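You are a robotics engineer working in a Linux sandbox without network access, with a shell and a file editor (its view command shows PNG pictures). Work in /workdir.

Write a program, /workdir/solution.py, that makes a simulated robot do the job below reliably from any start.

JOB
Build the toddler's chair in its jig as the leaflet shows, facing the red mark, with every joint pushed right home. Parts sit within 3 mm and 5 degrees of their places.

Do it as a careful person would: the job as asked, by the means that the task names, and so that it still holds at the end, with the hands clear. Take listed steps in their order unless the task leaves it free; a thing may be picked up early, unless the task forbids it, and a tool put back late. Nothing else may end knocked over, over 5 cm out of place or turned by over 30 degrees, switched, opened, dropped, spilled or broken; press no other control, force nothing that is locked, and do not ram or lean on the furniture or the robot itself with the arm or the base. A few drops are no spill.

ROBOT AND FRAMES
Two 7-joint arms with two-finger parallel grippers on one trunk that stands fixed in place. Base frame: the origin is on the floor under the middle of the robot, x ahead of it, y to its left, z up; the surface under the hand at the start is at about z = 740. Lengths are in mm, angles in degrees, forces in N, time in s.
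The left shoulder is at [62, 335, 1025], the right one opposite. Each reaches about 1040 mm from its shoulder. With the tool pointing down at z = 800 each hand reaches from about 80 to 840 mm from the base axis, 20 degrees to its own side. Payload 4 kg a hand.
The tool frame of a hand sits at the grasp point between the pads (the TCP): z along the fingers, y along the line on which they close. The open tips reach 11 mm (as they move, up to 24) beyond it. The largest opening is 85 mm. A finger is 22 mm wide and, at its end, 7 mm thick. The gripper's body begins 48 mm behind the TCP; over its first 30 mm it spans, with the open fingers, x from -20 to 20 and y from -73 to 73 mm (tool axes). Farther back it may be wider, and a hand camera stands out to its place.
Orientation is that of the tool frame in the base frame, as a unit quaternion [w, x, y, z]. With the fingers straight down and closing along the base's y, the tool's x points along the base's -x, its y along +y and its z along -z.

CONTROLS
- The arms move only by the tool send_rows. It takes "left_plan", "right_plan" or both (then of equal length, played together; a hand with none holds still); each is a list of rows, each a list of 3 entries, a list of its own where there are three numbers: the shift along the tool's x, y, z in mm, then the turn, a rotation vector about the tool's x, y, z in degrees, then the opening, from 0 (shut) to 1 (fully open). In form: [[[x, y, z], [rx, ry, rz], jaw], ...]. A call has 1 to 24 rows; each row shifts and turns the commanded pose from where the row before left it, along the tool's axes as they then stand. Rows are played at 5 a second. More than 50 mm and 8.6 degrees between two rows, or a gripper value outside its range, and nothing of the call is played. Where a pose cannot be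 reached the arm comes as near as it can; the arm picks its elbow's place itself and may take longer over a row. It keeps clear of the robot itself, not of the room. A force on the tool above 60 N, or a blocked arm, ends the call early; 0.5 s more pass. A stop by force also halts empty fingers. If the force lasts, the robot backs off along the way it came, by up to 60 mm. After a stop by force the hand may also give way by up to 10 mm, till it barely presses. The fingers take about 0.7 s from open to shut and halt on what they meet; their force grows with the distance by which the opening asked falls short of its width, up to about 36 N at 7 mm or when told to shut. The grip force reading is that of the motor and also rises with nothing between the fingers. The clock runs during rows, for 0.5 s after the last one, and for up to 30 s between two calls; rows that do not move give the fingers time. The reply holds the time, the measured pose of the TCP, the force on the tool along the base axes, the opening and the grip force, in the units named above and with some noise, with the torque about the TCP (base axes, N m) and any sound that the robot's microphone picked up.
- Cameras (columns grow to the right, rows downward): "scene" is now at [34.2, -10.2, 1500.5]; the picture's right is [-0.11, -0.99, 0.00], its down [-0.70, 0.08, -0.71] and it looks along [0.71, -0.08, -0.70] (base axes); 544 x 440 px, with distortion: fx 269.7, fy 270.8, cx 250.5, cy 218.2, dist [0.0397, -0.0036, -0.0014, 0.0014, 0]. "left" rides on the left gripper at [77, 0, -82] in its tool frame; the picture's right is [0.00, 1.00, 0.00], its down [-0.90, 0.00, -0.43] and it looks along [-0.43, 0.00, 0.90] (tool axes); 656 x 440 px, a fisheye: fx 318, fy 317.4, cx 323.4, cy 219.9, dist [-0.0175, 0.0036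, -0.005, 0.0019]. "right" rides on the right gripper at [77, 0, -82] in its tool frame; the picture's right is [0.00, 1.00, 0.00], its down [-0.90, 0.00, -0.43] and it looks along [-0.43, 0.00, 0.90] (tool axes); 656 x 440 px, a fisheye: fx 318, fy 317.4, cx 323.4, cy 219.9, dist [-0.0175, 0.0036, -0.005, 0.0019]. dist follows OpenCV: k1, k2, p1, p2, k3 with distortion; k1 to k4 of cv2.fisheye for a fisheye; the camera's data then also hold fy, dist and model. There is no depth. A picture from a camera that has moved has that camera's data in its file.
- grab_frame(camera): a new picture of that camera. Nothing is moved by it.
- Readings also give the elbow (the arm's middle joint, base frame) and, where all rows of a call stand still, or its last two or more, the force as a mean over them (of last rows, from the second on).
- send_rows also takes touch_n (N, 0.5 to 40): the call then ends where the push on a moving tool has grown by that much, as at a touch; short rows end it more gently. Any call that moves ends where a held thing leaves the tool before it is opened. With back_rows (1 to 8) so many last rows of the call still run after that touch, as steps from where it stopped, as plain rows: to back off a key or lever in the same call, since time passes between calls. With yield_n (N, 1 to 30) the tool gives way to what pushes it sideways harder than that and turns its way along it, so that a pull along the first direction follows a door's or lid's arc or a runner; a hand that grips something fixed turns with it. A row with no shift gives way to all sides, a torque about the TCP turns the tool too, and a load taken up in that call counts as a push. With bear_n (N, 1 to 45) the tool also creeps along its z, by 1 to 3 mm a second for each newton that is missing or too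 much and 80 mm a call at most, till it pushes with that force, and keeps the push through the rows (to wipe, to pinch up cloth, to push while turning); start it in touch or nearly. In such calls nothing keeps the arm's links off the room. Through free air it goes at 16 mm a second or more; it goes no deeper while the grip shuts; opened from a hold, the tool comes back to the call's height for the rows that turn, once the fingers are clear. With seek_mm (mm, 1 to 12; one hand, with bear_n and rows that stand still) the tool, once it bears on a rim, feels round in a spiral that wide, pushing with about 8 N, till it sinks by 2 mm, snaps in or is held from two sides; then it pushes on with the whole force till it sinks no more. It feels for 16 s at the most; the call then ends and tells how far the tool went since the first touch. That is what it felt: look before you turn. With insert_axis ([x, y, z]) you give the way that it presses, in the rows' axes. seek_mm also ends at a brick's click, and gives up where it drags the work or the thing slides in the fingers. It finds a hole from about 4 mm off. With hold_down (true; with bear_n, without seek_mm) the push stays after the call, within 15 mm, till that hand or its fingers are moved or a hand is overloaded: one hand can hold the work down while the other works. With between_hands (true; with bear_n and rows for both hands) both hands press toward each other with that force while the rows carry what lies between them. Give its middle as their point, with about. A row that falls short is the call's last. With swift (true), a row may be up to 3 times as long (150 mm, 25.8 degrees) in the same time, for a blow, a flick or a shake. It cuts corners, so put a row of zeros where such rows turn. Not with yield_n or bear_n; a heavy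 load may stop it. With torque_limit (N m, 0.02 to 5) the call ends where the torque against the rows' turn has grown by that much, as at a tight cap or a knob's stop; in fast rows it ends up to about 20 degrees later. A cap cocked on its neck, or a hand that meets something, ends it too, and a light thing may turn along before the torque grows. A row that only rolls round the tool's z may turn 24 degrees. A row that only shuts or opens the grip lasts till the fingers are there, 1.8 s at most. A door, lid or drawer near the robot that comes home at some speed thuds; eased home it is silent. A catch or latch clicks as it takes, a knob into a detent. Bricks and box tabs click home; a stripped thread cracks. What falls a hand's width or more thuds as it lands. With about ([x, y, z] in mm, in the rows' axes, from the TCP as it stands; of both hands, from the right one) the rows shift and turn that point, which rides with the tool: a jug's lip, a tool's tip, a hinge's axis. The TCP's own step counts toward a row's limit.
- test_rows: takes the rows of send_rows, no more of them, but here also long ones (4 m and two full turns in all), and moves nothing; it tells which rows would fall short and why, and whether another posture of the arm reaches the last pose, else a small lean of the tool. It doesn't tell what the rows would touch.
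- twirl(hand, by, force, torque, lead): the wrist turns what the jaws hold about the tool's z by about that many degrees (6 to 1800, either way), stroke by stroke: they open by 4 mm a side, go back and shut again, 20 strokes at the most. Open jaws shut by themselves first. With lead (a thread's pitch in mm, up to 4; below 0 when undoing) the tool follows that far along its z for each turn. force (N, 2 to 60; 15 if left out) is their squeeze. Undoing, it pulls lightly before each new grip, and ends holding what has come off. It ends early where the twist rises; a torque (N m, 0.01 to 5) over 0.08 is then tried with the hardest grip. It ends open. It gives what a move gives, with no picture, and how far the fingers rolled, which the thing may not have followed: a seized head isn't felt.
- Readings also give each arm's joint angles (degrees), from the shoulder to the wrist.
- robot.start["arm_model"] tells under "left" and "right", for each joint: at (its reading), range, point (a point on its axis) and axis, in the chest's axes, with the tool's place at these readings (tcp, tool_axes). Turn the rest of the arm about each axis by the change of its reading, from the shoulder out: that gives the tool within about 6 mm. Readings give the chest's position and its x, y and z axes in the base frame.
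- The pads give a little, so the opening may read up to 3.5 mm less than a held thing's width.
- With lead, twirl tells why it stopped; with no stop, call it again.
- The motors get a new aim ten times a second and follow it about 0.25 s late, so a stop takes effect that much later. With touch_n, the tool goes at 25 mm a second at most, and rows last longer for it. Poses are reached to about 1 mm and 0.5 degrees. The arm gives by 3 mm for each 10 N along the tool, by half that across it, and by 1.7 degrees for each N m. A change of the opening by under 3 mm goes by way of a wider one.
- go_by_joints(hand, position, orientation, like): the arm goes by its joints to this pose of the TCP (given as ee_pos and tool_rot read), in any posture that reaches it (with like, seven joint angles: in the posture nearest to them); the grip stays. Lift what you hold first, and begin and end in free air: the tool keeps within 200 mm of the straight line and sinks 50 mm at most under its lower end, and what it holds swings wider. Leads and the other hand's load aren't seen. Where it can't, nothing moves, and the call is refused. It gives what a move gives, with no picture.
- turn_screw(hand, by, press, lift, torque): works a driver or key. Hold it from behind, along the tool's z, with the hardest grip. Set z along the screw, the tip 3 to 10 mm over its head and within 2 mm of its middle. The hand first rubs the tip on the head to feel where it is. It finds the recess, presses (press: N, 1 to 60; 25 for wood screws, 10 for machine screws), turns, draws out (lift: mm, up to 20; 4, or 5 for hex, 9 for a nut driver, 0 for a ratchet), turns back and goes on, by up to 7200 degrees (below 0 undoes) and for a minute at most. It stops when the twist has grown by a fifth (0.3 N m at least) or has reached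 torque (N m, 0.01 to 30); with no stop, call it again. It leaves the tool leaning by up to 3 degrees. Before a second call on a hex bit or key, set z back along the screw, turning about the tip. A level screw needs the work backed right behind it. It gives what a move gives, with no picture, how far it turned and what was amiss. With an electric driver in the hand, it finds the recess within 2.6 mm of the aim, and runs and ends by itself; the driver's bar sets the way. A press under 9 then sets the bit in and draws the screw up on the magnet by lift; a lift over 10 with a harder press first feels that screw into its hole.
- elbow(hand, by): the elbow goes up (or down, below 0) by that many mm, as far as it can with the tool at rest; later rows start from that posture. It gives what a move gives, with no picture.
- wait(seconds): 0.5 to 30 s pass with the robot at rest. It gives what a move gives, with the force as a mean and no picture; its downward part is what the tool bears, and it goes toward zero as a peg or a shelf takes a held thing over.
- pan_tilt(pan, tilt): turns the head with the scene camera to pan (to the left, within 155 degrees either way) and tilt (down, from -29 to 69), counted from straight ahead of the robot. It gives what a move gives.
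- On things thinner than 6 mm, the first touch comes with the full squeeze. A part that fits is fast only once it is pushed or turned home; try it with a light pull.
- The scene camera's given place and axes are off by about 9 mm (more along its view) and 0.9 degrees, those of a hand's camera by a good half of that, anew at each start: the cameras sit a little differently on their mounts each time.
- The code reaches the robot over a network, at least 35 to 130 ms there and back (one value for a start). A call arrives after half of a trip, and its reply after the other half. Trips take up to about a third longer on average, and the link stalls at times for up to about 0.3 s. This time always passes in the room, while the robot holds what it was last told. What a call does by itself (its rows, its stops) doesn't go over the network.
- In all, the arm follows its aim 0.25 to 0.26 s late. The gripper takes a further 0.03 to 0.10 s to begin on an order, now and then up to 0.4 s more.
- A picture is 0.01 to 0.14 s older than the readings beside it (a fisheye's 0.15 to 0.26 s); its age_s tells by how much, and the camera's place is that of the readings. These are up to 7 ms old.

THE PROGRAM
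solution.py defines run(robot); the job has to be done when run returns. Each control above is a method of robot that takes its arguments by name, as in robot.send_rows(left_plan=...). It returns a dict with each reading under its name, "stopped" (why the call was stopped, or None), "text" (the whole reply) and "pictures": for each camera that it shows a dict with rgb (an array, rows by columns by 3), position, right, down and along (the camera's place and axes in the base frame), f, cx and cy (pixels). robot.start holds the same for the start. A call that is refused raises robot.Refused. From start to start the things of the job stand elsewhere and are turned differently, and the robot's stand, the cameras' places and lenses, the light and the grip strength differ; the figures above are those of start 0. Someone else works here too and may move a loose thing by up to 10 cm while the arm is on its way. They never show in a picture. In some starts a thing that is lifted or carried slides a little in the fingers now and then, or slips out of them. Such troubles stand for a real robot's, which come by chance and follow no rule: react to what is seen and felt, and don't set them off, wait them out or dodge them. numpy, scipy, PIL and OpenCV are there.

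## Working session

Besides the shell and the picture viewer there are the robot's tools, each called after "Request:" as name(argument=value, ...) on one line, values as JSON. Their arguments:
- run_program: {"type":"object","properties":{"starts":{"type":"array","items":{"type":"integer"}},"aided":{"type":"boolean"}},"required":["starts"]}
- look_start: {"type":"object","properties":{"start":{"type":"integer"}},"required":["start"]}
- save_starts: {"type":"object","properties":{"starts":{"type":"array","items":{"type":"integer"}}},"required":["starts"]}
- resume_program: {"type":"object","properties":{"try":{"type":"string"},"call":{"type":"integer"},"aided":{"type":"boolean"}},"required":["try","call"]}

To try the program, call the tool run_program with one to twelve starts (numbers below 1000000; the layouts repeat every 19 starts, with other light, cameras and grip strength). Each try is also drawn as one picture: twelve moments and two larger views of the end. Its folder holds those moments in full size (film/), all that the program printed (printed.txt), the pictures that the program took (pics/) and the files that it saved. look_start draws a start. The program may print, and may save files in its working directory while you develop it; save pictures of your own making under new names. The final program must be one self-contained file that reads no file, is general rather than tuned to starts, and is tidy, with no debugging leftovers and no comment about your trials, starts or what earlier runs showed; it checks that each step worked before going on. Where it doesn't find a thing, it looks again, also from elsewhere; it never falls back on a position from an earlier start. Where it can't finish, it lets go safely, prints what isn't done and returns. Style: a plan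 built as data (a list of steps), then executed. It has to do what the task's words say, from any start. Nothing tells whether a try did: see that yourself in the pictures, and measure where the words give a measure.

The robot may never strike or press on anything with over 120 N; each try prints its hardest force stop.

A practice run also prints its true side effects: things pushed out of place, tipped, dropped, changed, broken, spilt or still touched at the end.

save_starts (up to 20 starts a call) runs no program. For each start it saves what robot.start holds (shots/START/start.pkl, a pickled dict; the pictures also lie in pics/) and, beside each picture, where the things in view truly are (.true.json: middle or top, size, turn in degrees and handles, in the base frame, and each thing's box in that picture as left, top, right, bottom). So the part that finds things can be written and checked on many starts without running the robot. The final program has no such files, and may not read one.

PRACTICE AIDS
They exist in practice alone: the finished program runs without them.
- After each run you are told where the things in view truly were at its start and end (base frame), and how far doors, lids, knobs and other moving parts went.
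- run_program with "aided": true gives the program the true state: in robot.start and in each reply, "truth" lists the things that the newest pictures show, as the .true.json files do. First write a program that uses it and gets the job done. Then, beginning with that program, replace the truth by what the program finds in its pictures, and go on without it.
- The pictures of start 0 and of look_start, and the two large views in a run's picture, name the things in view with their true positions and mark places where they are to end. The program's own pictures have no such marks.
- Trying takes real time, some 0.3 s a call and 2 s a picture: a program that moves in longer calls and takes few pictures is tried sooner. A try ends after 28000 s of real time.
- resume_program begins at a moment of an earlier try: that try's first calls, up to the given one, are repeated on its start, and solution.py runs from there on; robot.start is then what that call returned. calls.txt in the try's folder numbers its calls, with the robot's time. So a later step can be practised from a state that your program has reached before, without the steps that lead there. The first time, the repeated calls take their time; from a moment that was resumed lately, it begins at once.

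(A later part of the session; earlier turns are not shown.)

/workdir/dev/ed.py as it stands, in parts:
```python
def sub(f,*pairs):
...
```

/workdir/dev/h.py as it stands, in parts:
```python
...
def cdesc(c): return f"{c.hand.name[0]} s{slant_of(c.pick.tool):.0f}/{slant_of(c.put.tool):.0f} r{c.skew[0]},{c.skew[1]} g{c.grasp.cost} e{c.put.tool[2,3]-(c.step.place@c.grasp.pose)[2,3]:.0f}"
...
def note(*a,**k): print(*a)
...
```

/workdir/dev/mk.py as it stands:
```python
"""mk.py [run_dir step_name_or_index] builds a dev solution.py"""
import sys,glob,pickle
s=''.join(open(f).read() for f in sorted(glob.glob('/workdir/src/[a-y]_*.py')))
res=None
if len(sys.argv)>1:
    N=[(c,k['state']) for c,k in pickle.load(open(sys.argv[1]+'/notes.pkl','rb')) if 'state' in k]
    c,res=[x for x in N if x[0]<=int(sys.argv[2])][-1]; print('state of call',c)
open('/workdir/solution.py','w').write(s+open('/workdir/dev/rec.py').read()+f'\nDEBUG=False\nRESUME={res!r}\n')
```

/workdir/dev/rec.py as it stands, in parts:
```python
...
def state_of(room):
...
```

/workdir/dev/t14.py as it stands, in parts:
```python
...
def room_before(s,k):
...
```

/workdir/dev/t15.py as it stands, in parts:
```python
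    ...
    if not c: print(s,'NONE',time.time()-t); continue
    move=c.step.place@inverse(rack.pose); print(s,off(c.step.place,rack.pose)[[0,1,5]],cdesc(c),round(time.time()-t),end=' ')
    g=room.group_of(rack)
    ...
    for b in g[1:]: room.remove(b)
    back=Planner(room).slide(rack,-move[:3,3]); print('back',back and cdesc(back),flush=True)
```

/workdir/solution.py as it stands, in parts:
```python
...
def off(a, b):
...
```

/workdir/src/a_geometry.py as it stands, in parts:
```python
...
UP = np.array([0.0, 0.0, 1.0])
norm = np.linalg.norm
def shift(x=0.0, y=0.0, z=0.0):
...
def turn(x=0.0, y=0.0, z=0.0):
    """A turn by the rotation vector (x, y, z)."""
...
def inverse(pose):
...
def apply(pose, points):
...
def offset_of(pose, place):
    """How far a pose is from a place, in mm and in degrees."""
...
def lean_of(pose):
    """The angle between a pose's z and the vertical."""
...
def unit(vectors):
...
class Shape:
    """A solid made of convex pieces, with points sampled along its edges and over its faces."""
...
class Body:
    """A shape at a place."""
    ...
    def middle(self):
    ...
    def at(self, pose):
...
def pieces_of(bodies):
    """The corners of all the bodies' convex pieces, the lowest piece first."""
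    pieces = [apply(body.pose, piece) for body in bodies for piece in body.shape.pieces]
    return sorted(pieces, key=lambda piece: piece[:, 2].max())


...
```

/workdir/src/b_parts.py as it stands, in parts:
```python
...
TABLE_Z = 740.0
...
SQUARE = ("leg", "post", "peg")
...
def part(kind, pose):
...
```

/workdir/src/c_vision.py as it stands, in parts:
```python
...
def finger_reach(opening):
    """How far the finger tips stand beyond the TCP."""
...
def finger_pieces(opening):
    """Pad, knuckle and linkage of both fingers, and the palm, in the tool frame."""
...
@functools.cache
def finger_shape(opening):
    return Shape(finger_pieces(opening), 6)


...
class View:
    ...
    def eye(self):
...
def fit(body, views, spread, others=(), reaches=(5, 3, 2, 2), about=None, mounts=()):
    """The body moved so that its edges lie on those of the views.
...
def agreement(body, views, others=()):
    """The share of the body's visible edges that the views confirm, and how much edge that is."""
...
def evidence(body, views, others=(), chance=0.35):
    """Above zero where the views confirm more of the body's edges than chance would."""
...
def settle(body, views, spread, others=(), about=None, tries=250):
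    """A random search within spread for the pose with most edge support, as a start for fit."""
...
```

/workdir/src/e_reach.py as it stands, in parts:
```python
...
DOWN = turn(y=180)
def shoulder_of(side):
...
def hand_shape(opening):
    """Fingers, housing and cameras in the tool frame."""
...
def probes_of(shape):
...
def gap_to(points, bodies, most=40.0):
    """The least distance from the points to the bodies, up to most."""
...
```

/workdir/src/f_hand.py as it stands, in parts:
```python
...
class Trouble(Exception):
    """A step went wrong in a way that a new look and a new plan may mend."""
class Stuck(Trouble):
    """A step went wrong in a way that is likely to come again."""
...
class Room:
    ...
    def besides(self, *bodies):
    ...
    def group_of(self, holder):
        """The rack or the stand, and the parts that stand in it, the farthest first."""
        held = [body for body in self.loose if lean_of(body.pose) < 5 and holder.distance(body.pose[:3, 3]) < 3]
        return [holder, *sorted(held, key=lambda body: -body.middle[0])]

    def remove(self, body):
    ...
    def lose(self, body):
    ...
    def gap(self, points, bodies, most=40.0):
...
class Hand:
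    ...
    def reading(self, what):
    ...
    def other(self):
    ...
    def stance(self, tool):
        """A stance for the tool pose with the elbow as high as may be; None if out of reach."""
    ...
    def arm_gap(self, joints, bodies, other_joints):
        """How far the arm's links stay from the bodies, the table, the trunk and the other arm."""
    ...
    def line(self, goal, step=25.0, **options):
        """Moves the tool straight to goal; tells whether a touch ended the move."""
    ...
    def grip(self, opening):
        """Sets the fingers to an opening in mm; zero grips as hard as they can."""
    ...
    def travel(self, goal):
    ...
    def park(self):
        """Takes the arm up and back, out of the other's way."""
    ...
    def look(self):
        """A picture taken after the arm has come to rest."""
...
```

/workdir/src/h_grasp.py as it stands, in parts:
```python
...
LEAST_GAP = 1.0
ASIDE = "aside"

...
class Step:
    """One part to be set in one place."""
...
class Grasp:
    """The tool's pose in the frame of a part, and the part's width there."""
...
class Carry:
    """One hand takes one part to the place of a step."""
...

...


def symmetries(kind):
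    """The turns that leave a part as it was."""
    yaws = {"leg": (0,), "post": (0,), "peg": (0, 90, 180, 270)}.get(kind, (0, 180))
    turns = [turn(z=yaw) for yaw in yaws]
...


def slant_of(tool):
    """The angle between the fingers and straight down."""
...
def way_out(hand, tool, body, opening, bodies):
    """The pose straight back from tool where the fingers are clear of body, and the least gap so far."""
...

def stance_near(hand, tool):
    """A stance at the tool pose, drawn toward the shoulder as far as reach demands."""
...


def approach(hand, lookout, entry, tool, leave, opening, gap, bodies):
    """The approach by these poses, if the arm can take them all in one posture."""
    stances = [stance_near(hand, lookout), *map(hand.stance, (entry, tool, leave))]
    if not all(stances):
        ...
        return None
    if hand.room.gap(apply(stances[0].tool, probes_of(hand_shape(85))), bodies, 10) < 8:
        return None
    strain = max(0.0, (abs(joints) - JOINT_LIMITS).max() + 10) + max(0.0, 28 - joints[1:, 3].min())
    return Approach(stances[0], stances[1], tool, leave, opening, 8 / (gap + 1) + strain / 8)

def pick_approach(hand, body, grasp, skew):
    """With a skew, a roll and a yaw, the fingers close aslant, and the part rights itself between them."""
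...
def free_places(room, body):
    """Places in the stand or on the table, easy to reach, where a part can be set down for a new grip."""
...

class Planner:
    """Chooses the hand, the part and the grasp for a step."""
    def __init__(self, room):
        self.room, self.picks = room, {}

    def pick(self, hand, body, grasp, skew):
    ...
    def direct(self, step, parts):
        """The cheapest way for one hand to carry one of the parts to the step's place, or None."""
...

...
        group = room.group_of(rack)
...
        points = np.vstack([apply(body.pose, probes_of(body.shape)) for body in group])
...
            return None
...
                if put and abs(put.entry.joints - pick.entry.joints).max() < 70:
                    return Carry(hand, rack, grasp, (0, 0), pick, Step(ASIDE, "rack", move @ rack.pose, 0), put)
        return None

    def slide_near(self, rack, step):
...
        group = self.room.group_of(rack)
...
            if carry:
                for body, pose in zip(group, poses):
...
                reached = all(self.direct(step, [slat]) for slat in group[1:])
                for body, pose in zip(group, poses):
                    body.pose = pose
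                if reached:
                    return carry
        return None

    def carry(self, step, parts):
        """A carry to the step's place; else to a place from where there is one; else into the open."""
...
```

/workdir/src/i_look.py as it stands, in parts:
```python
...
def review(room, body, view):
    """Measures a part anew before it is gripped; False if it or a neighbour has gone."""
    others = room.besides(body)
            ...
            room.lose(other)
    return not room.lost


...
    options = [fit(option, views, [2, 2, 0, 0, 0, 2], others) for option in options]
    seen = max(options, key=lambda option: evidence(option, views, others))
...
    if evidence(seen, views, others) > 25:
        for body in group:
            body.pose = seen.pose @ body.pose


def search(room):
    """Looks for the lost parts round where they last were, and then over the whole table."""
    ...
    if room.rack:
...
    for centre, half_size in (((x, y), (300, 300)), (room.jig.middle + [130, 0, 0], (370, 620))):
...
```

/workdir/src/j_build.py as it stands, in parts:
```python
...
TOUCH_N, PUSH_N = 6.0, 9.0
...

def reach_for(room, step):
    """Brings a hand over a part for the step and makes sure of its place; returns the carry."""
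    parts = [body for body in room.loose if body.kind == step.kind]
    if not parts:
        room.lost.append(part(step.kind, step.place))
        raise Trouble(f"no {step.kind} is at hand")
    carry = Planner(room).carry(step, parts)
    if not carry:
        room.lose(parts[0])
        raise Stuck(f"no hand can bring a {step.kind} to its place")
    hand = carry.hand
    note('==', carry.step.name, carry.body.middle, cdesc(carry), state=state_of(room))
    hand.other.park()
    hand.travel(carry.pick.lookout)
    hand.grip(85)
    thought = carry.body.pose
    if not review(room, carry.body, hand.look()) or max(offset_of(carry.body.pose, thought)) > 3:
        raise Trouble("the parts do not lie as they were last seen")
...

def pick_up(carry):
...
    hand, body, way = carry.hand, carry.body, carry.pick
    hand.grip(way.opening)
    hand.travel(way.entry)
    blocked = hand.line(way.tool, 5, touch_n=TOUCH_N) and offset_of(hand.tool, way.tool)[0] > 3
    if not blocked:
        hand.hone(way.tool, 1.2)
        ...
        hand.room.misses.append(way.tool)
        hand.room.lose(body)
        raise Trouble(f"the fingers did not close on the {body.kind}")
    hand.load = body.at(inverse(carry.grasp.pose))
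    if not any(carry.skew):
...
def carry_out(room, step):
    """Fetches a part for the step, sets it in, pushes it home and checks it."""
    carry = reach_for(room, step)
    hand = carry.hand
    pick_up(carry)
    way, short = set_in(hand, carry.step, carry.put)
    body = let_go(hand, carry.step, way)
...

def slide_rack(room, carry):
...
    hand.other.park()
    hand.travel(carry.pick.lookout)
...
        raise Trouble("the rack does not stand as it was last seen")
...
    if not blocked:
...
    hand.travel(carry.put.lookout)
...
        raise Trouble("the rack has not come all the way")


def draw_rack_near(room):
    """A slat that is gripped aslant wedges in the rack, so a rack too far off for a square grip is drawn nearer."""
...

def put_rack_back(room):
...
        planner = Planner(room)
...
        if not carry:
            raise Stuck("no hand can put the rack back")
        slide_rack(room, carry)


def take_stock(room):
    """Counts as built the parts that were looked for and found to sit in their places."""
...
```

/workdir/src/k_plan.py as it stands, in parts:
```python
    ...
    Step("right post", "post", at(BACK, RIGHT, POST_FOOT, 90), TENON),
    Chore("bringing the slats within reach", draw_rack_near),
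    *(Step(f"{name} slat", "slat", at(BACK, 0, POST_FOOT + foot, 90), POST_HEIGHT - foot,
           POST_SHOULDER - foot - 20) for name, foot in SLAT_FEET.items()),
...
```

```bash
cd /workdir; export OMP_NUM_THREADS=1; cat >> dev/ed.py <<'EOF'

def cut(f,a,b,new):
    """replaces from marker a up to (not including) marker b"""
    p='/workdir/src/'+[x for x in __import__('os').listdir('/workdir/src') if x.startswith(f+'_')][0]
    s=open(p).read(); assert s.count(a)==1,(f,s.count(a),a); i=s.index(a); j=s.index(b,i+1) if b else len(s)
    open(p,'w').write(s[:i]+new+s[j:])
EOF
python - <<'EOF'
exec(open('dev/ed.py').read())
cut('h','def rack_grasps():','def symmetries','''def rack_holds(rack, slats):
    """Tool poses for two open fingers: behind the nearest of the slats, or else before the rack's base."""
    facing = rack.pose @ turn(z=180 * (rack.pose[0, 1] < 0))
    nearest = min((apply(inverse(facing), slat.middle)[1] for slat in slats), default=None)
    for slant, flip in itertools.product((25, 35, 15, 45) if slats else (50, 40, 30, 22), (90, 270)):
        slope = np.tan(np.radians(slant))
        corner = shift(0, nearest + 7 + 11 * slope, 28) if slats else shift(0, -66 - 5 / slope, 3)
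        yield facing @ corner @ turn(x=slant) @ shift(y=11) @ turn(z=flip) @ DOWN @ shift(z=-finger_reach(60))


''')
cut('h','    def slide(self, rack, move):','    def carry(','''    def slide(self, rack, offset):
        """A carry that draws or pushes the rack over the table by offset, or None."""
        room, move = self.room, shift(*offset)
        group = room.group_of(rack)
        others, shares = room.besides(*group), np.linspace(0, 1, 12)
        points = np.vstack([apply(body.pose, probes_of(body.shape)) for body in group])
        gaps = [gap_to(points + share * offset, others, 5) for share in shares]
        if min(gaps) < gaps[0] - 0.5:
            return None
        whole = joined(group)
        for tool, hand in itertools.product(rack_holds(rack, group[1:] if offset[0] < 0 else []), room.hands):
            grasp = Grasp(tool, 46)
            pick = pick_approach(hand, whole, grasp, (0, 0))
            probes = apply(tool, probes_of(hand_shape(60)))
            if pick and all(gap_to(probes + share * offset + z * UP, others, 5) > 3 for share in shares for z in (0, 25)):
                poses = (move @ pose for pose in (pick.lookout.tool, pick.entry.tool, tool, pick.entry.tool))
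                put = approach(hand, *poses, pick.opening, 10, others)
                if put and abs(put.entry.joints - pick.entry.joints).max() < 70:
                    return Carry(hand, rack, grasp, (0, 0), pick, Step(ASIDE, "rack", move @ rack.pose, 0), put)
        return None

    def slide_near(self, rack, step):
        """The shortest slide of the rack that brings all its slats well within reach for the step, or None."""
        group = self.room.group_of(rack)
        poses, inward = [body.pose for body in group], -rack.pose[:3, 1] * np.sign(rack.pose[0, 1])
        for spare, distance, veer in itertools.product((25, 5), range(40, 240, 20), (0, 8, -8, 16, -16)):
            offset = distance * apply(turn(z=veer), inward)
            carry = self.slide(rack, offset)
            if carry:
                for body, pose in zip(group, poses):
                    body.pose = shift(*offset - spare * inward) @ pose
                reached = all(self.direct(step, [slat]) for slat in group[1:])
                for body, pose in zip(group, poses):
                    body.pose = pose
                if reached:
                    return carry
        return None

''')
sub('h','''        self.room, self.picks, self.rack_grasps = room, {}, list(rack_grasps())
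''','''        self.room, self.picks = room, {}
''')
sub('a','''    return sorted(pieces, key=lambda piece: piece[:, 2].max())
''','''    return sorted(pieces, key=lambda piece: piece[:, 2].max())


def joined(bodies):
    return Body(bodies[0].kind, Shape(pieces_of(bodies)), np.eye(4))
''')
cut('i','def follow_holder','def search','''def follow_rack(room, views, offset=(0, 0, 0)):
    """Moves the rack and its slats to where the views show them, which is anywhere on the way to offset."""
    group = room.group_of(room.rack)
    others, whole = room.besides(*group), joined(group)
    guesses = [whole.at(shift(*guess)) for guess in np.linspace(offset, 0, int(norm(offset) / 20 + 1.9))]
    options = [whole] + [settle(guess, views, [12, 15, 0, 0, 0, 12], others, tries=800) for guess in guesses]
    options = [fit(option, views, [2, 2, 0, 0, 0, 2], others) for option in options]
    seen = max(options, key=lambda option: evidence(option, views, others))
    note('rack', off(seen.pose @ room.rack.pose, shift(*offset) @ room.rack.pose), np.round(agreement(seen, views, others), 2).tolist())
    if evidence(seen, views, others) > 25:
        for body in group:
            body.pose = seen.pose @ body.pose


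''')
sub('i','follow_holder(room, room.rack, views)','follow_rack(room, views)')
cut('j','def slide_rack','def draw_rack_near','''def slide_rack(room, carry):
    """Slides the rack over the table with two open fingers and looks where it has got to."""
    hand, rack, thought = carry.hand, room.rack, room.rack.pose
    offset = carry.step.place[:3, 3] - thought[:3, 3]
    note('== rack', rack.middle, cdesc(carry), offset, state=state_of(room))
    hand.other.park()
    hand.travel(carry.pick.lookout)
    hand.grip(carry.pick.opening)
    follow_rack(room, [hand.look()])
    if max(offset_of(rack.pose, thought)) > 3:
        raise Trouble("the rack does not stand as it was last seen")
    tool = rack.pose @ inverse(thought) @ carry.pick.tool
    hand.travel(carry.pick.entry)
    blocked = hand.line(tool, 4, touch_n=TOUCH_N) and offset_of(hand.tool, tool)[0] > 3
    if not blocked:
        hand.line(shift(*offset + 3 * unit(offset)) @ tool, 5, touch_n=12)
        note('slid', off(hand.tool, shift(*offset) @ tool), hand.reading('ft_force'))
    hand.line(shift(*30 * UP - 3 * unit(offset)) @ hand.aim, 10)
    hand.travel(carry.put.lookout)
    follow_rack(room, [hand.look()], offset)
    if max(offset_of(rack.pose, carry.step.place)) > 18:
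        raise Trouble("the rack has not come all the way")


''')
cut('j','def put_rack_back','def take_stock','''def put_rack_back(room):
    offset = room.rack_home[:3, 3] - room.rack.pose[:3, 3] if room.rack else np.zeros(3)
    if offset[0] > 15:
        planner = Planner(room)
        carry = next(filter(None, (planner.slide(room.rack, share * offset) for share in (1, 0.85, 0.7))), None)
        if not carry:
            raise Stuck("no hand can put the rack back")
        slide_rack(room, carry)


''')
sub('j','''def take_hold(carry):
    """Closes the fingers on the body; where they meet something else, they draw back."""
''','''def pick_up(carry):
    """Grips the part and lifts it; where the fingers meet something else, they draw back."""
''','''        if body in hand.room.loose:
            hand.room.lose(body)
        raise Trouble(f"the fingers did not close on the {body.kind}")


def pick_up(carry):
    hand, body, way = carry.hand, carry.body, carry.pick
    take_hold(carry)
''','''        hand.room.lose(body)
        raise Trouble(f"the fingers did not close on the {body.kind}")
''')
sub('/workdir/dev/t15.py','slide(rack,inverse(move))','slide(rack,-move[:3,3])')
EOF
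(python dev/t15.py 0 1 2 3 4 5 > tmp/o1 2>&1 &  python dev/t15.py 6 10 11 13 14 15 > tmp/o2 2>&1; wait); cat tmp/o1 tmp/o2
```

```text
0 [-78.37 -16.06   0.  ] r s25/25 r0,0 g0.0 e-740 4 ['r s23/23 r0,0 g2 e32', 'r s23/23 r0,0 g2 e0', 'r s23/23 r0,0 g0 e0'] back None
1 [-119.84   -6.21    0.  ] r s25/25 r0,0 g0.0 e-740 8 ['r s30/30 r0,0 g3 e32', 'r s30/30 r0,0 g1 e5', 'r s30/30 r0,0 g0 e0'] back r s50/50 r0,0 g0.0 e-740
2 [-39.98   1.35   0.  ] r s25/25 r0,0 g0.0 e-740 3 ['r s15/15 r0,0 g1 e0', 'r s15/15 r0,0 g0 e0', 'r s15/15 r0,0 g0 e0'] back r s50/50 r0,0 g0.0 e-740
3 [-216.4   -39.65    0.  ] r s25/25 r0,0 g0.0 e-740 14 ['r s45/45 r0,0 g1 e70', 'r s45/45 r0,0 g1 e32', 'r s45/45 r0,0 g1 e0'] back r s50/50 r0,0 g0.0 e-740
4 [-99.57  -9.28   0.  ] r s25/25 r0,0 g0.0 e-740 4 ['r s15/15 r0,0 g1 e0', 'r s15/15 r0,0 g0 e0', 'r s15/15 r0,0 g0 e0'] back r s22/22 r0,0 g0.0 e-740
5 [-77.81 -18.58   0.  ] r s25/25 r0,0 g0.0 e-740 7 ['r s22/22 r0,0 g2 e32', 'r s23/22 r0,0 g2 e0', 'r s30/30 r0,0 g0 e0'] back l s30/30 r0,0 g0.0 e-740
6 [-80.     0.02   0.  ] r s25/25 r0,0 g0.0 e-740 6 ['r s22/22 r0,0 g2 e32', 'r s23/22 r0,0 g2 e0', 'r s22/22 r0,0 g0 e0'] back r s22/22 r0,0 g0.0 e-740
10 [-38.5   10.86   0.  ] r s15/15 r0,0 g0.0 e-740 2 ['r s30/30 r0,0 g3 e32', 'r s30/30 r0,0 g1 e5', 'r s38/37 r0,0 g0 e0'] back None
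11 [-59.79   4.98   0.  ] r s25/25 r0,0 g0.0 e-740 3 ['r s30/30 r0,0 g3 e32', 'r s30/30 r0,0 g1 e5', 'r s30/30 r0,0 g0 e0'] back r s50/50 r0,0 g0.0 e-740
13 NONE 2.5991361141204834
14 [-119.6     9.76    0.  ] r s25/25 r0,0 g0.0 e-740 5 ['r s45/45 r0,0 g1 e70', 'r s45/45 r0,0 g1 e32', 'r s45/45 r0,0 g1 e0'] back r s50/50 r0,0 g0.0 e-740
15 [-119.97   -2.7     0.  ] r s25/25 r0,0 g0.0 e-740 6 ['r s22/22 r0,0 g2 e32', 'r s22/22 r0,0 g2 e0', 'r s22/22 r0,0 g0 e0'] back r s50/50 r0,0 g0.0 e-740
```

```bash
cd /workdir; export OMP_NUM_THREADS=1; python - <<'EOF'
exec(open('dev/ed.py').read())
cut('h','def rack_holds(','def symmetries','''def shoves(body, middle, direction, z):
    """Grasps that set the finger tips, at height z, just before a body, to shove it along a line through middle."""
    across = body.pose[:3, 1] * np.sign(body.pose[0, 1])
    square = np.degrees(np.arctan2(across[1], across[0])) if lean_of(body.pose) < 5 else 0.0
    stances = [(46, 0), (0, 20), (0, -20), (0, 40), (0, -40), (0, 90)]
    for (width, heading), slant, flip in itertools.product(stances, (35, 25, 45, 15), (90, 270)):
        tool = turn(z=square + heading - 90) @ turn(x=slant) @ turn(z=flip) @ DOWN
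        fingers = apply(tool, probes_of(finger_shape(width + 14)))
        spot = np.r_[middle[:2], z] - fingers[fingers[:, 2] < fingers[:, 2].min() + 0.1].mean(0) - 170 * direction
        for _ in range(12):
            spot += direction * (gap_to(fingers + spot, [body], 60) - 3)
        if gap_to(fingers[fingers[:, 2] < fingers[:, 2].min() + 25] + spot, [body], 5) < 4:
            yield Grasp(shift(*spot) @ tool, width)


''')
sub('h','''        whole = joined(group)
        for tool, hand in itertools.product(rack_holds(rack, group[1:] if offset[0] < 0 else []), room.hands):
            grasp = Grasp(tool, 46)
            pick = pick_approach(hand, whole, grasp, (0, 0))
            probes = apply(tool, probes_of(hand_shape(60)))
            if pick and all(gap_to(probes + share * offset + z * UP, others, 5) > 3 for share in shares for z in (0, 25)):
                poses = (move @ pose for pose in (pick.lookout.tool, pick.entry.tool, tool, pick.entry.tool))
''','''        whole, height = joined(group), 28 if group[1:] else 3
        for grasp, hand in itertools.product(shoves(group[-1], rack.middle, unit(offset), TABLE_Z + height), room.hands):
            pick = pick_approach(hand, whole, grasp, (0, 0))
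            probes = apply(grasp.pose, probes_of(hand_shape(grasp.width + 14)))
            if pick and all(gap_to(probes + share * offset + z * UP, others, 5) > 3 for share in shares for z in (0, 25)):
                poses = (move @ pose for pose in (pick.lookout.tool, pick.entry.tool, pick.tool, pick.entry.tool))
''')
sub('f','''        held = [body for body in self.loose if lean_of(body.pose) < 5 and holder.distance(body.pose[:3, 3]) < 3]
''','''        held = [body for body in self.loose
                if body is not holder and lean_of(body.pose) < 5 and holder.distance(body.pose[:3, 3]) < 3]
''')
sub('/workdir/dev/t15.py',"back and cdesc(back)","back and (cdesc(back)[:8],back.grasp.width)",",cdesc(c),",",cdesc(c)[:8],c.grasp.width,")
EOF
(python dev/t15.py 0 1 2 3 4 5 > tmp/o1 2>&1 &  python dev/t15.py 6 10 11 13 14 15 > tmp/o2 2>&1; wait); cat tmp/o1 tmp/o2
```

```text
0 [-78.37 -16.06   0.  ] r s25/25 46 4 ['r s23/23 r0,0 g2 e32', 'r s23/23 r0,0 g2 e0', 'r s23/23 r0,0 g0 e0'] back ('r s15/15', 46)
1 [-119.84   -6.21    0.  ] r s35/35 46 8 ['r s30/30 r0,0 g3 e32', 'r s30/30 r0,0 g1 e5', 'r s30/30 r0,0 g0 e0'] back ('r s25/25', 46)
2 [-39.98   1.35   0.  ] r s25/25 46 2 ['r s15/15 r0,0 g1 e0', 'r s15/15 r0,0 g0 e0', 'r s15/15 r0,0 g0 e0'] back ('r s15/15', 46)
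3 [-216.4   -39.65    0.  ] r s25/25 46 13 ['r s45/45 r0,0 g1 e70', 'r s45/45 r0,0 g1 e32', 'r s45/45 r0,0 g1 e0'] back ('r s25/25', 46)
4 [-99.57  -9.28   0.  ] r s35/35 46 5 ['r s15/15 r0,0 g1 e0', 'r s15/15 r0,0 g0 e0', 'r s15/15 r0,0 g0 e0'] back ('r s25/25', 46)
5 [-77.81 -18.58   0.  ] r s35/35 46 6 ['r s22/22 r0,0 g2 e32', 'r s23/22 r0,0 g2 e0', 'r s30/30 r0,0 g0 e0'] back ('r s25/25', 46)
6 [-80.     0.02   0.  ] r s35/35 46 5 ['r s22/22 r0,0 g2 e32', 'r s23/22 r0,0 g2 e0', 'r s22/22 r0,0 g0 e0'] back ('r s25/25', 46)
10 [-36.61  16.11   0.  ] r s15/15 0 2 ['r s30/30 r0,0 g3 e32', 'r s30/30 r0,0 g1 e5', 'r s38/37 r0,0 g0 e0'] back ('r s35/35', 0)
11 [-59.79   4.98   0.  ] r s25/25 46 3 ['r s30/30 r0,0 g3 e32', 'r s30/30 r0,0 g1 e5', 'r s30/30 r0,0 g0 e0'] back ('l s45/45', 46)
13 NONE 5.1007256507873535
14 [-119.6     9.76    0.  ] r s25/25 46 5 ['r s45/45 r0,0 g1 e70', 'r s45/45 r0,0 g1 e32', 'r s45/45 r0,0 g1 e0'] back ('r s15/15', 46)
15 [-119.97   -2.7     0.  ] r s35/35 46 6 ['r s22/22 r0,0 g2 e32', 'r s22/22 r0,0 g2 e0', 'r s22/22 r0,0 g0 e0'] back ('r s25/25', 46)
```

```bash
cd /workdir; export OMP_NUM_THREADS=1; python - <<'EOF'
exec(open('dev/ed.py').read())
sub('h','''        fingers = apply(tool, probes_of(finger_shape(width + 14)))
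''','''        fingers = apply(tool, probes_of(finger_shape(width + 14, 1.5)))
''','''(35, 25, 45, 15), (90, 270)):''','''slants, (90, 270)):''','''    stances = [(46, 0)''','''    slants = (35, 25, 45, 15) if z > TABLE_Z + 10 else (55, 45, 35, 0)
    stances = [(46, 0)''')
sub('c','''def finger_shape(opening):
    return Shape(finger_pieces(opening), 6)''','''def finger_shape(opening, spacing=6):
    return Shape(finger_pieces(opening), spacing)''')
EOF
python - <<'EOF'
__name__='x'
exec(open('dev/t14.py').read())
room,steps=room_before(13,16); rack=[b for b in room.bodies if b.kind=='rack'][0]; h=room.hands[0]
inward=-rack.pose[:3, 1] * np.sign(rack.pose[0, 1]); group=room.group_of(rack); whole=joined(group)
for g in shoves(group[-1],rack.middle,inward,768):
        tool=g.pose
        pr=apply(tool,probes_of(hand_shape(g.width+14)))
        near=min(room.bodies,key=lambda b:gap_to(pr,[b]))
        print('  ',g.width,round(slant_of(tool)),tool[:3,2],tool[:3,3].round(),'stance',bool(h.stance(tool)),near.kind,round(gap_to(pr,[near]),1),'out',way_out(h,tool,whole,g.width+14,room.bodies)[0] is not None,'pick',bool(pick_approach(h,whole,g,(0,0))))
EOF
(python dev/t15.py 0 1 2 3 4 5 > tmp/o1 2>&1 &  python dev/t15.py 6 10 11 13 14 15 > tmp/o2 2>&1; wait); cat tmp/o1 tmp/o2 | sed "s/\['.*'\]//"
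```

```text
   46 35 [ 0.53 -0.21 -0.82] [865. -52. 790.] stance True board 0.2 out False pick False
   46 35 [ 0.53 -0.21 -0.82] [865. -52. 790.] stance True slat 4.2 out True pick False
   46 25 [ 0.39 -0.15 -0.91] [864. -52. 790.] stance False slat 4.4 out False pick False
   46 25 [ 0.39 -0.15 -0.91] [864. -52. 790.] stance False slat 4.4 out False pick False
   46 45 [ 0.66 -0.26 -0.71] [865. -52. 789.] stance True leg -4.4 out False pick False
   46 45 [ 0.66 -0.26 -0.71] [865. -52. 789.] stance True board 1.5 out True pick False
   46 15 [ 0.24 -0.09 -0.97] [866. -52. 789.] stance False slat 3.8 out False pick False
   46 15 [ 0.24 -0.09 -0.97] [866. -52. 789.] stance False slat 3.8 out False pick False
   0 35 [ 0.57 -0.02 -0.82] [865. -54. 794.] stance True board -2.3 out False pick False
   0 35 [ 0.57 -0.02 -0.82] [865. -54. 794.] stance True slat -0.4 out False pick False
   0 25 [ 0.42 -0.01 -0.91] [866. -52. 795.] stance False slat -1.4 out False pick False
   0 25 [ 0.42 -0.01 -0.91] [866. -52. 795.] stance False slat -1.4 out False pick False
   0 45 [ 0.71 -0.02 -0.71] [864. -55. 793.] stance True leg -5.4 out False pick False
   0 45 [ 0.71 -0.02 -0.71] [864. -55. 793.] stance True slat 1.6 out True pick False
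   0 15 [ 0.26 -0.01 -0.97] [869. -52. 794.] stance False slat -0.3 out False pick False
   0 15 [ 0.26 -0.01 -0.97] [869. -52. 794.] stance False slat -0.3 out False pick False
   0 35 [ 0.43 -0.38 -0.82] [866. -51. 794.] stance False slat -0.4 out False pick False
   0 35 [ 0.43 -0.38 -0.82] [866. -51. 794.] stance False slat -0.4 out False pick False
   0 25 [ 0.32 -0.28 -0.91] [866. -52. 795.] stance False slat -1.4 out False pick False
   0 25 [ 0.32 -0.28 -0.91] [866. -52. 795.] stance False slat -1.4 out False pick False
   0 45 [ 0.53 -0.47 -0.71] [867. -49. 793.] stance False slat 1.6 out False pick False
   0 45 [ 0.53 -0.47 -0.71] [867. -49. 793.] stance False slat 1.6 out False pick False
   0 15 [ 0.19 -0.17 -0.97] [868. -55. 794.] stance False slat -0.3 out False pick False
   0 15 [ 0.19 -0.17 -0.97] [868. -55. 794.] stance False slat -0.3 out False pick False
   0 35 [ 0.54  0.18 -0.82] [869. -57. 794.] stance True slat -1.1 out False pick False
   0 35 [ 0.54  0.18 -0.82] [869. -57. 794.] stance True slat -1.1 out False pick False
   0 25 [ 0.4   0.13 -0.91] [872. -55. 795.] stance False slat -2.9 out False pick False
   0 25 [ 0.4   0.13 -0.91] [872. -55. 795.] stance True slat -2.9 out False pick False
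   0 45 [ 0.67  0.22 -0.71] [868. -59. 793.] stance True slat -3.4 out False pick False
   0 45 [ 0.67  0.22 -0.71] [868. -59. 793.] stance True slat -3.4 out False pick False
   0 15 [ 0.25  0.08 -0.97] [874. -52. 794.] stance False slat -3.9 out False pick False
   0 15 [ 0.25  0.08 -0.97] [874. -52. 794.] stance False slat -3.9 out False pick False
   0 35 [ 0.27 -0.5  -0.82] [871. -51. 794.] stance False slat -1.1 out False pick False
   0 35 [ 0.27 -0.5  -0.82] [871. -51. 794.] stance False slat -1.1 out False pick False
   0 25 [ 0.2  -0.37 -0.91] [872. -54. 795.] stance False slat -2.9 out False pick False
   0 25 [ 0.2  -0.37 -0.91] [872. -54. 795.] stance False slat -2.9 out False pick False
   0 45 [ 0.34 -0.62 -0.71] [872. -48. 793.] stance False slat -3.4 out False pick False
   0 45 [ 0.34 -0.62 -0.71] [872. -48. 793.] stance False slat -3.4 out False pick False
   0 15 [ 0.12 -0.23 -0.97] [872. -58. 794.] stance False slat -3.9 out False pick False
   0 15 [ 0.12 -0.23 -0.97] [872. -58. 794.] stance False slat -3.9 out False pick False
   0 35 [ 0.21  0.53 -0.82] [875. -61. 794.] stance False slat -2.7 out False pick False
   0 35 [ 0.21  0.53 -0.82] [875. -61. 794.] stance False slat -2.7 out False pick False
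   0 25 [ 0.15  0.39 -0.91] [876. -57. 795.] stance False slat -2.7 out False pick False
   0 25 [ 0.15  0.39 -0.91] [876. -57. 795.] stance False slat -2.7 out False pick False
   0 45 [ 0.26  0.66 -0.71] [873. -65. 793.] stance False slat -2.7 out False pick False
   0 45 [ 0.26  0.66 -0.71] [873. -65. 793.] stance False slat -2.7 out False pick False
   0 15 [ 0.09  0.24 -0.97] [878. -52. 794.] stance False slat -2.7 out False pick False
   0 15 [ 0.09  0.24 -0.97] [878. -52. 794.] stance False slat -2.7 out False pick False
0 [-78.37 -16.06   0.  ] r s25/25 46 4  back ('r s55/55', 46)
1 [-119.84   -6.21    0.  ] r s35/35 46 10  back ('r s55/55', 46)
2 [-39.98   1.35   0.  ] r s25/25 46 3  back ('r s55/55', 46)
3 [-216.4   -39.65    0.  ] r s25/25 46 16  back ('r s45/45', 46)
4 [-99.57  -9.28   0.  ] r s35/35 46 5  back ('r s45/45', 46)
5 [-77.81 -18.58   0.  ] r s35/35 46 6  back ('r s45/45', 46)
6 [-80.     0.02   0.  ] r s35/35 46 5  back ('r s45/45', 46)
10 [-36.61  16.11   0.  ] r s15/15 0 2  back ('r s55/55', 0)
11 [-59.79   4.98   0.  ] r s25/25 46 4  back ('r s55/55', 46)
13 NONE 6.821186542510986
14 [-119.6     9.76    0.  ] r s25/25 46 7  back ('r s55/55', 46)
15 [-119.97   -2.7     0.  ] r s35/35 46 6  back ('r s55/55', 46)
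```

```bash
cd /workdir; export OMP_NUM_THREADS=1; python - <<'EOF'
exec(open('dev/ed.py').read())
sub('h','''ASIDE = "aside"''','''ASIDE, SHOVE = "aside", "shove"''','''(35, 25, 45, 15) if z''','''(35, 25, 45, 55, 15) if z''')
cut('h','    def slide(self, rack, offset):',None,'''    def shove(self, body, offset):
        """A carry that shoves the rack or a lying part over the table by offset, or None."""
        room, move = self.room, shift(*offset)
        group = room.group_of(body)
        others, shares = room.besides(*group), np.linspace(0, 1, 12)
        points = np.vstack([apply(member.pose, probes_of(member.shape)) for member in group])
        gaps = [gap_to(points + share * offset, others, 5) for share in shares]
        if min(gaps) < min(gaps[0], 4) - 1:
            return None
        whole, z = joined(group), max(group[-1].middle[2] - 9 * (len(group) == 1), points[:, 2].min() + 3)
        for grasp, hand in itertools.product(shoves(group[-1], body.middle, unit(offset), z), room.hands):
            pick = pick_approach(hand, whole, grasp, (0, 0))
            probes = apply(grasp.pose, probes_of(hand_shape(grasp.width + 14)))
            if pick and all(gap_to(probes + share * offset + z * UP, others, 5) > 2 for share in shares for z in (0, 25)):
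                poses = (move @ pose for pose in (pick.lookout.tool, pick.entry.tool, pick.tool, pick.entry.tool))
                put = approach(hand, *poses, pick.opening, 10, others)
                if put and abs(put.entry.joints - pick.entry.joints).max() < 70:
                    return Carry(hand, body, grasp, (0, 0), pick, Step(SHOVE, body.kind, move @ body.pose, 0), put)
        return None

    def draw_near(self, step):
        """The shortest shove of the rack that brings all its slats well within reach for the step, or None.

        A slat that is gripped aslant wedges in its slot, so the fingers have to reach it squarely.
        """
        rack = self.room.rack
        group = self.room.group_of(rack) if rack and step.kind == "slat" else []
        if len(group) < 2:
            return None
        inward = -rack.pose[:3, 1] * np.sign(rack.pose[0, 1])
        for spare, distance, veer in itertools.product((25, 5), range(40, 240, 20), (0, 8, -8, 16, -16)):
            offset = distance * apply(turn(z=veer), inward)
            carry = self.shove(rack, offset)
            with imagined(group, shift(*offset - spare * inward)):
                if carry and all(self.direct(step, [slat]) for slat in group[1:]):
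                    return carry
        return None

    def by_stop(self, step, parts):
        """A carry to a place from where there is one to the step's place; else into the open."""
        halfway = None
        for body in parts:
            for stop in free_places(self.room, body):
                carry = self.direct(stop, [body])
                with imagined([body], stop.place @ inverse(body.pose)):
                    if carry and self.direct(step, [body]):
                        return carry
                if not any(max(offset_of(stop.place, used)) < 30 for used in self.room.stops):
                    halfway = halfway or carry and (carry, stop)
        if halfway:
            self.room.stops.append(halfway[1].place)
        return halfway and halfway[0]

    def shove_clear(self, parts):
        """A shove that takes a part that cannot be gripped into the open."""
        room, options = self.room, []
        for body, distance, heading in itertools.product(parts, (45, 90), range(0, 360, 20)):
            offset = apply(turn(z=heading), [distance, 0, 0])
            points = apply(body.pose, probes_of(body.shape)) + offset
            standing = lean_of(body.pose) < 45 and body.kind in SQUARE + ("slat",)
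            if not standing and points[:, 0].min() > room.jig.middle[0] - 150:
                far = max(0.0, body.middle[0] + offset[0] - 650)
                options.append((far / 3 - gap_to(points, room.besides(body), 70), body, offset))
        options.sort(key=lambda option: option[0])
        return next(filter(None, (self.shove(body, offset) for _, body, offset in options)), None)

    def carry(self, step, parts):
        """The next carry on the way of one of the parts to the step's place, or None."""
        return (self.direct(step, parts) or self.draw_near(step)
                or self.by_stop(step, parts) or self.shove_clear(parts))


''')
sub('h','''class Planner:''','''@contextlib.contextmanager
def imagined(bodies, move):
    """Takes the bodies to be moved, for the time being."""
    poses = [body.pose for body in bodies]
    for body in bodies:
        body.pose = move @ body.pose
    try:
        yield
    finally:
        for body, pose in zip(bodies, poses):
            body.pose = pose


class Planner:''')
cut('j','def reach_for','def pick_up','''def reach_for(room, carry):
    """Brings the hand over the body and makes sure of its place."""
    hand, body, thought = carry.hand, carry.body, carry.body.pose
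    note('==', carry.step.name, body.middle, cdesc(carry), state=state_of(room))
    hand.other.park()
    hand.travel(carry.pick.lookout)
    hand.grip(85)
    if body is room.rack:
        follow_rack(room, [hand.look()])
    else:
        review(room, body, hand.look())
    if room.lost or max(offset_of(body.pose, thought)) > 3:
        raise Trouble("the parts do not lie as they were last seen")
    carry.pick.tool = body.pose @ inverse(thought) @ carry.pick.tool


def close_in(hand, way):
    """Takes the open fingers to the approach's pose; False if they meet something on the way."""
    hand.grip(way.opening)
    hand.travel(way.entry)
    return not hand.line(way.tool, 5, touch_n=TOUCH_N) or offset_of(hand.tool, way.tool)[0] < 3


def shove(room, carry):
    """Slides the rack or a part over the table with the finger tips."""
    hand, body = carry.hand, carry.body
    offset = carry.put.entry.tool[:3, 3] - carry.pick.entry.tool[:3, 3]
    reach_for(room, carry)
    if close_in(hand, carry.pick):
        hand.line(shift(*offset + 3 * unit(offset)) @ carry.pick.tool, 5, touch_n=12)
        note('slid', offset, off(hand.tool, shift(*offset) @ carry.pick.tool), hand.reading('ft_force'))
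    hand.line(shift(*30 * UP - 3 * unit(offset)) @ hand.aim, 10)
    if body is room.rack:
        hand.travel(carry.put.lookout)
        follow_rack(room, [hand.look()], offset)
    else:
        body.pose = carry.step.place
        room.lose(body)


''')
sub('j','''    hand.grip(way.opening)
    hand.travel(way.entry)
    blocked = hand.line(way.tool, 5, touch_n=TOUCH_N) and offset_of(hand.tool, way.tool)[0] > 3
''','''    blocked = not close_in(hand, way)
''','''    carry = reach_for(room, step)
    hand = carry.hand
    pick_up(carry)
''','''    parts = [body for body in room.loose if body.kind == step.kind]
    if not parts:
        room.lost.append(part(step.kind, step.place))
        raise Trouble(f"no {step.kind} is at hand")
    carry = Planner(room).carry(step, parts)
    if not carry:
        room.lose(parts[0])
        raise Stuck(f"no hand can bring a {step.kind} to its place")
    if carry.step.name == SHOVE:
        shove(room, carry)
        return
    hand = carry.hand
    reach_for(room, carry)
    pick_up(carry)
''')
cut('j','def slide_rack','def take_stock','''def put_rack_back(room):
    offset = room.rack_home[:3, 3] - room.rack.pose[:3, 3] if room.rack else np.zeros(3)
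    if norm(offset) > 25:
        planner = Planner(room)
        carry = next(filter(None, (planner.shove(room.rack, share * offset) for share in (1, 0.85, 0.7))), None)
        if not carry:
            raise Stuck("no hand can put the rack back")
        shove(room, carry)
        if offset_of(room.rack.pose, room.rack_home)[0] > 25:
            raise Trouble("the rack is not back in its place")


''')
sub('i','''    """Measures a part anew before it is gripped; False if it or a neighbour has gone."""''','''    """Measures a part anew before it is gripped; if it or a neighbour has gone, that counts as lost."""''','''    return not room.lost
''','')
sub('k','''    Chore("bringing the slats within reach", draw_rack_near),
''','')
open('dev/t15.py','w').write('''__name__='x'
exec(open('dev/t14.py').read())
for s in map(int,sys.argv[1:]):
    room,steps=room_before(s,16); room.rack=rack=[b for b in room.bodies if b.kind=='rack'][0]; t=time.time(); home=rack.pose; out=[]
    for st in steps[16:]:
        for i in range(4):
            c=Planner(room).carry(st,[b for b in room.loose if b.kind==st.kind])
            if not c: out.append('NONE'); break
            if c.step.name==SHOVE:
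                move=c.step.place@inverse(c.body.pose); out.append(f'SHOVE {move[:2,3].round()} {cdesc(c)[:5]} w{c.grasp.width}')
                for b in room.group_of(c.body): b.pose=move@b.pose
                continue
            out.append(cdesc(c)+' VIA'*(c.step.name==ASIDE)); c.body.pose=c.step.place
            if c.step.name!=ASIDE: room.loose.remove(c.body); break
    o=home[:3,3]-rack.pose[:3,3]
    if norm(o)>1: back=Planner(room).shove(rack,o); out.append(f"back {back and (cdesc(back)[:5],back.grasp.width)}")
    print(s,round(time.time()-t),' | '.join(out).replace(' r0,0',''),flush=True)
''')
EOF
(python dev/t15.py 0 1 2 3 4 5 > tmp/o1 2>&1 &  python dev/t15.py 6 10 11 13 14 15 > tmp/o2 2>&1; wait); cat tmp/o1 tmp/o2
```

```text
0 9 r s23/23 g2 e32 | SHOVE [-78. -16.] r s15 w46 | r s23/23 g2 e0 | r s23/23 g0 e0 | l s39/37 r10,0 g2 e0 | back ('r s55', 46)
1 12 r s30/30 g4 e13 | SHOVE [-120.   -6.] r s35 w46 | r s30/30 g1 e5 | r s30/30 g0 e0 | l s31/30 r10,0 g1 e0 | back ('r s55', 46)
2 4 r s15/15 g1 e0 | r s15/15 g0 e0 | SHOVE [-40.   1.] r s25 w46 | r s15/15 g0 e0 | l s23/23 g0 e0 | back ('r s55', 46)
3 36 SHOVE [-216.  -40.] r s25 w46 | r s45/45 g1 e70 | r s45/45 g1 e32 | r s45/45 g1 e0 | l s15/0 r15,0 g0 e0 VIA | l s52/53 g3 e0 | back ('r s45', 46)
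4 6 r s15/15 g1 e0 | SHOVE [-100.   -9.] r s35 w46 | r s15/15 g0 e0 | r s15/15 g0 e0 | l s23/23 g0 e0 | back ('r s45', 46)
5 13 r s22/22 g2 e32 | SHOVE [-78. -19.] r s35 w46 | r s22/22 g2 e0 | r s30/30 g0 e0 | l s7/8 g0 e0 | back ('r s45', 46)
6 11 r s22/22 g2 e32 | SHOVE [-80.   0.] r s35 w46 | r s22/22 g2 e0 | r s23/22 g0 e0 | l s38/38 r5,0 g2 e0 | back ('r s45', 46)
10 5 r s30/30 g3 e32 | r s37/37 g2 e0 | SHOVE [-37.  16.] r s35 w0 | r s38/37 g0 e0 | l s33/30 r-15,0 g1 e0 | back ('r s55', 0)
11 6 r s30/30 g3 e32 | r s30/30 g1 e5 | SHOVE [-60.   5.] r s25 w46 | r s30/30 g0 e0 | l s30/30 r5,0 g2 e0 | back ('r s55', 46)
13 4 r s38/37 g1 e51 | r s45/45 g6 e46 | SHOVE [-56.  22.] r s45 w0 | r s45/45 g1 e0 | l s23/23 g1 e0 | back None
14 23 r s45/45 g1 e70 | SHOVE [-120.   10.] r s25 w46 | r s45/45 g1 e32 | r s45/45 g0 e0 | l s15/0 r-15,0 g0 e0 VIA | l s52/53 g3 e0 | back ('r s55', 46)
15 10 r s30/30 g4 e13 | SHOVE [-120.   -3.] r s35 w46 | r s22/22 g2 e0 | r s22/22 g0 e0 | l s38/38 r5,0 g2 e0 | back ('r s55', 46)
```

```bash
cd /workdir; export OMP_NUM_THREADS=1; python - <<'EOF'
exec(open('dev/ed.py').read())
sub('h','''[(46, 0), (0, 20), (0, -20), (0, 40), (0, -40), (0, 90)]''','''[(46, 0)] + [(0, heading) for heading in (20, -20, 40, -40, 55, -55, 90, -90)]''')
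EOF
python - <<'EOF'
__name__='x'
exec(open('dev/t14.py').read())
room,steps=room_before(13,19); rack=[b for b in room.bodies if b.kind=='rack'][0]; h=room.hands[0]
o=np.array([56.,-22,0]); rack.pose=shift(*-o)@rack.pose; group=room.group_of(rack); whole=joined(group)
for g in shoves(group[-1],rack.middle,unit(o),743):
        tool=g.pose
        pr=apply(tool,probes_of(hand_shape(g.width+14)))
        near=min(room.bodies,key=lambda b:gap_to(pr,[b]))
        if h.stance(tool) and tool[2,0]>0: print('  ',g.width,round(slant_of(tool)),tool[:3,2],tool[:3,3].round(),near.kind,round(gap_to(pr,[near]),1),'out',way_out(h,tool,whole,g.width+14,room.bodies)[0] is not None,'pick',bool(pick_approach(h,whole,g,(0,0))), round(h.arm_gap(h.stance(tool).joints,room.bodies,h.other.rest)))
c=Planner(room).shove(rack,o); print(c and cdesc(c))
EOF
```

```text
   46 55 [ 0.76 -0.3  -0.57] [761. -11. 763.] leg -14.6 out False pick False -62
   46 45 [ 0.66 -0.26 -0.71] [762. -12. 764.] leg -14.1 out False pick False -59
   46 35 [ 0.53 -0.21 -0.82] [762. -12. 765.] leg -14.8 out False pick False -57
   0 55 [ 0.82 -0.02 -0.57] [752. -12. 766.] leg -15.8 out False pick False -65
   0 45 [ 0.71 -0.02 -0.71] [754. -12. 768.] leg -17.1 out False pick False -64
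   0 35 [ 0.57 -0.02 -0.82] [755. -11. 769.] leg -16.9 out False pick False -48
   0 55 [ 0.61 -0.54 -0.57] [755.  -4. 766.] leg -15.1 out False pick False -61
   0 45 [ 0.53 -0.47 -0.71] [756.  -6. 768.] leg -16.3 out False pick False -65
   0 35 [ 0.43 -0.38 -0.82] [757.  -7. 769.] leg -12.7 out False pick False -58
   0 55 [ 0.78  0.26 -0.57] [750. -16. 766.] leg -13.6 out False pick False -11
   0 45 [ 0.67  0.22 -0.71] [752. -14. 768.] leg -17.0 out False pick False -19
   0 35 [ 0.54  0.18 -0.82] [753. -11. 769.] leg -12.9 out False pick False -29
   0 55 [ 0.68  0.45 -0.57] [748. -18. 766.] leg -17.5 out False pick False 27
   0 45 [ 0.59  0.39 -0.71] [751. -15. 768.] leg -17.4 out False pick False 4
   0 35 [ 0.48  0.32 -0.82] [754. -12. 769.] leg -16.6 out False pick False -23
   0 55 [ 0.3   0.76 -0.57] [750. -21. 766.] rack 3.0 out True pick False 48
   0 45 [ 0.26  0.66 -0.71] [752. -17. 768.] rack 3.0 out True pick False 60
   0 35 [ 0.21  0.53 -0.82] [753. -13. 769.] leg 0.1 out False pick False -26
None
```

```bash
cd /workdir; export OMP_NUM_THREADS=1; python - <<'EOF'
exec(open('dev/ed.py').read())
cut('h','def stance_near','def approach','''def stance_near(hand, tool, bodies):
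    """A stance at the tool pose, drawn toward the shoulder or the wrist as far as reach and room demand."""
    inward, back = unit((shoulder_of(hand.side) - tool[:3, 3]) * [1, 1, 0]), tool[:3, 2] * [-1, -1, 0]
    for offset in (0 * inward, 20 * inward, 40 * inward, 50 * back, 70 * inward, 100 * back):
        stance = hand.stance(shift(*offset) @ tool)
        if stance and hand.room.gap(apply(stance.tool, probes_of(hand_shape(85))), bodies, 10) > 8:
            return stance
    return None


''')
sub('h','''stance_near(hand, lookout)''','''stance_near(hand, lookout, bodies)''','''    if hand.room.gap(apply(stances[0].tool, probes_of(hand_shape(85))), bodies, 10) < 8:
        return None
''','')
EOF
python dev/t15.py 13; grep -n "==" runs/020_start3/notes.txt | grep -E "slat" | head -2;  python dev/mk.py runs/020_start3 442
```

```text
13 4 r s38/37 g1 e51 | r s45/45 g6 e46 | SHOVE [-56.  22.] r s45 w0 | r s45/45 g1 e0 | l s23/23 g1 e0 | back ('r s55', 0)
96:[442] == lowest slat [ 821.8 -228.6  767.3] r s60/52 r35,0 g2 e76
114:[528] == lowest slat [ 549.8 -284.7  759.4] r s45/45 r0,0 g1 e70
state of call 442
```

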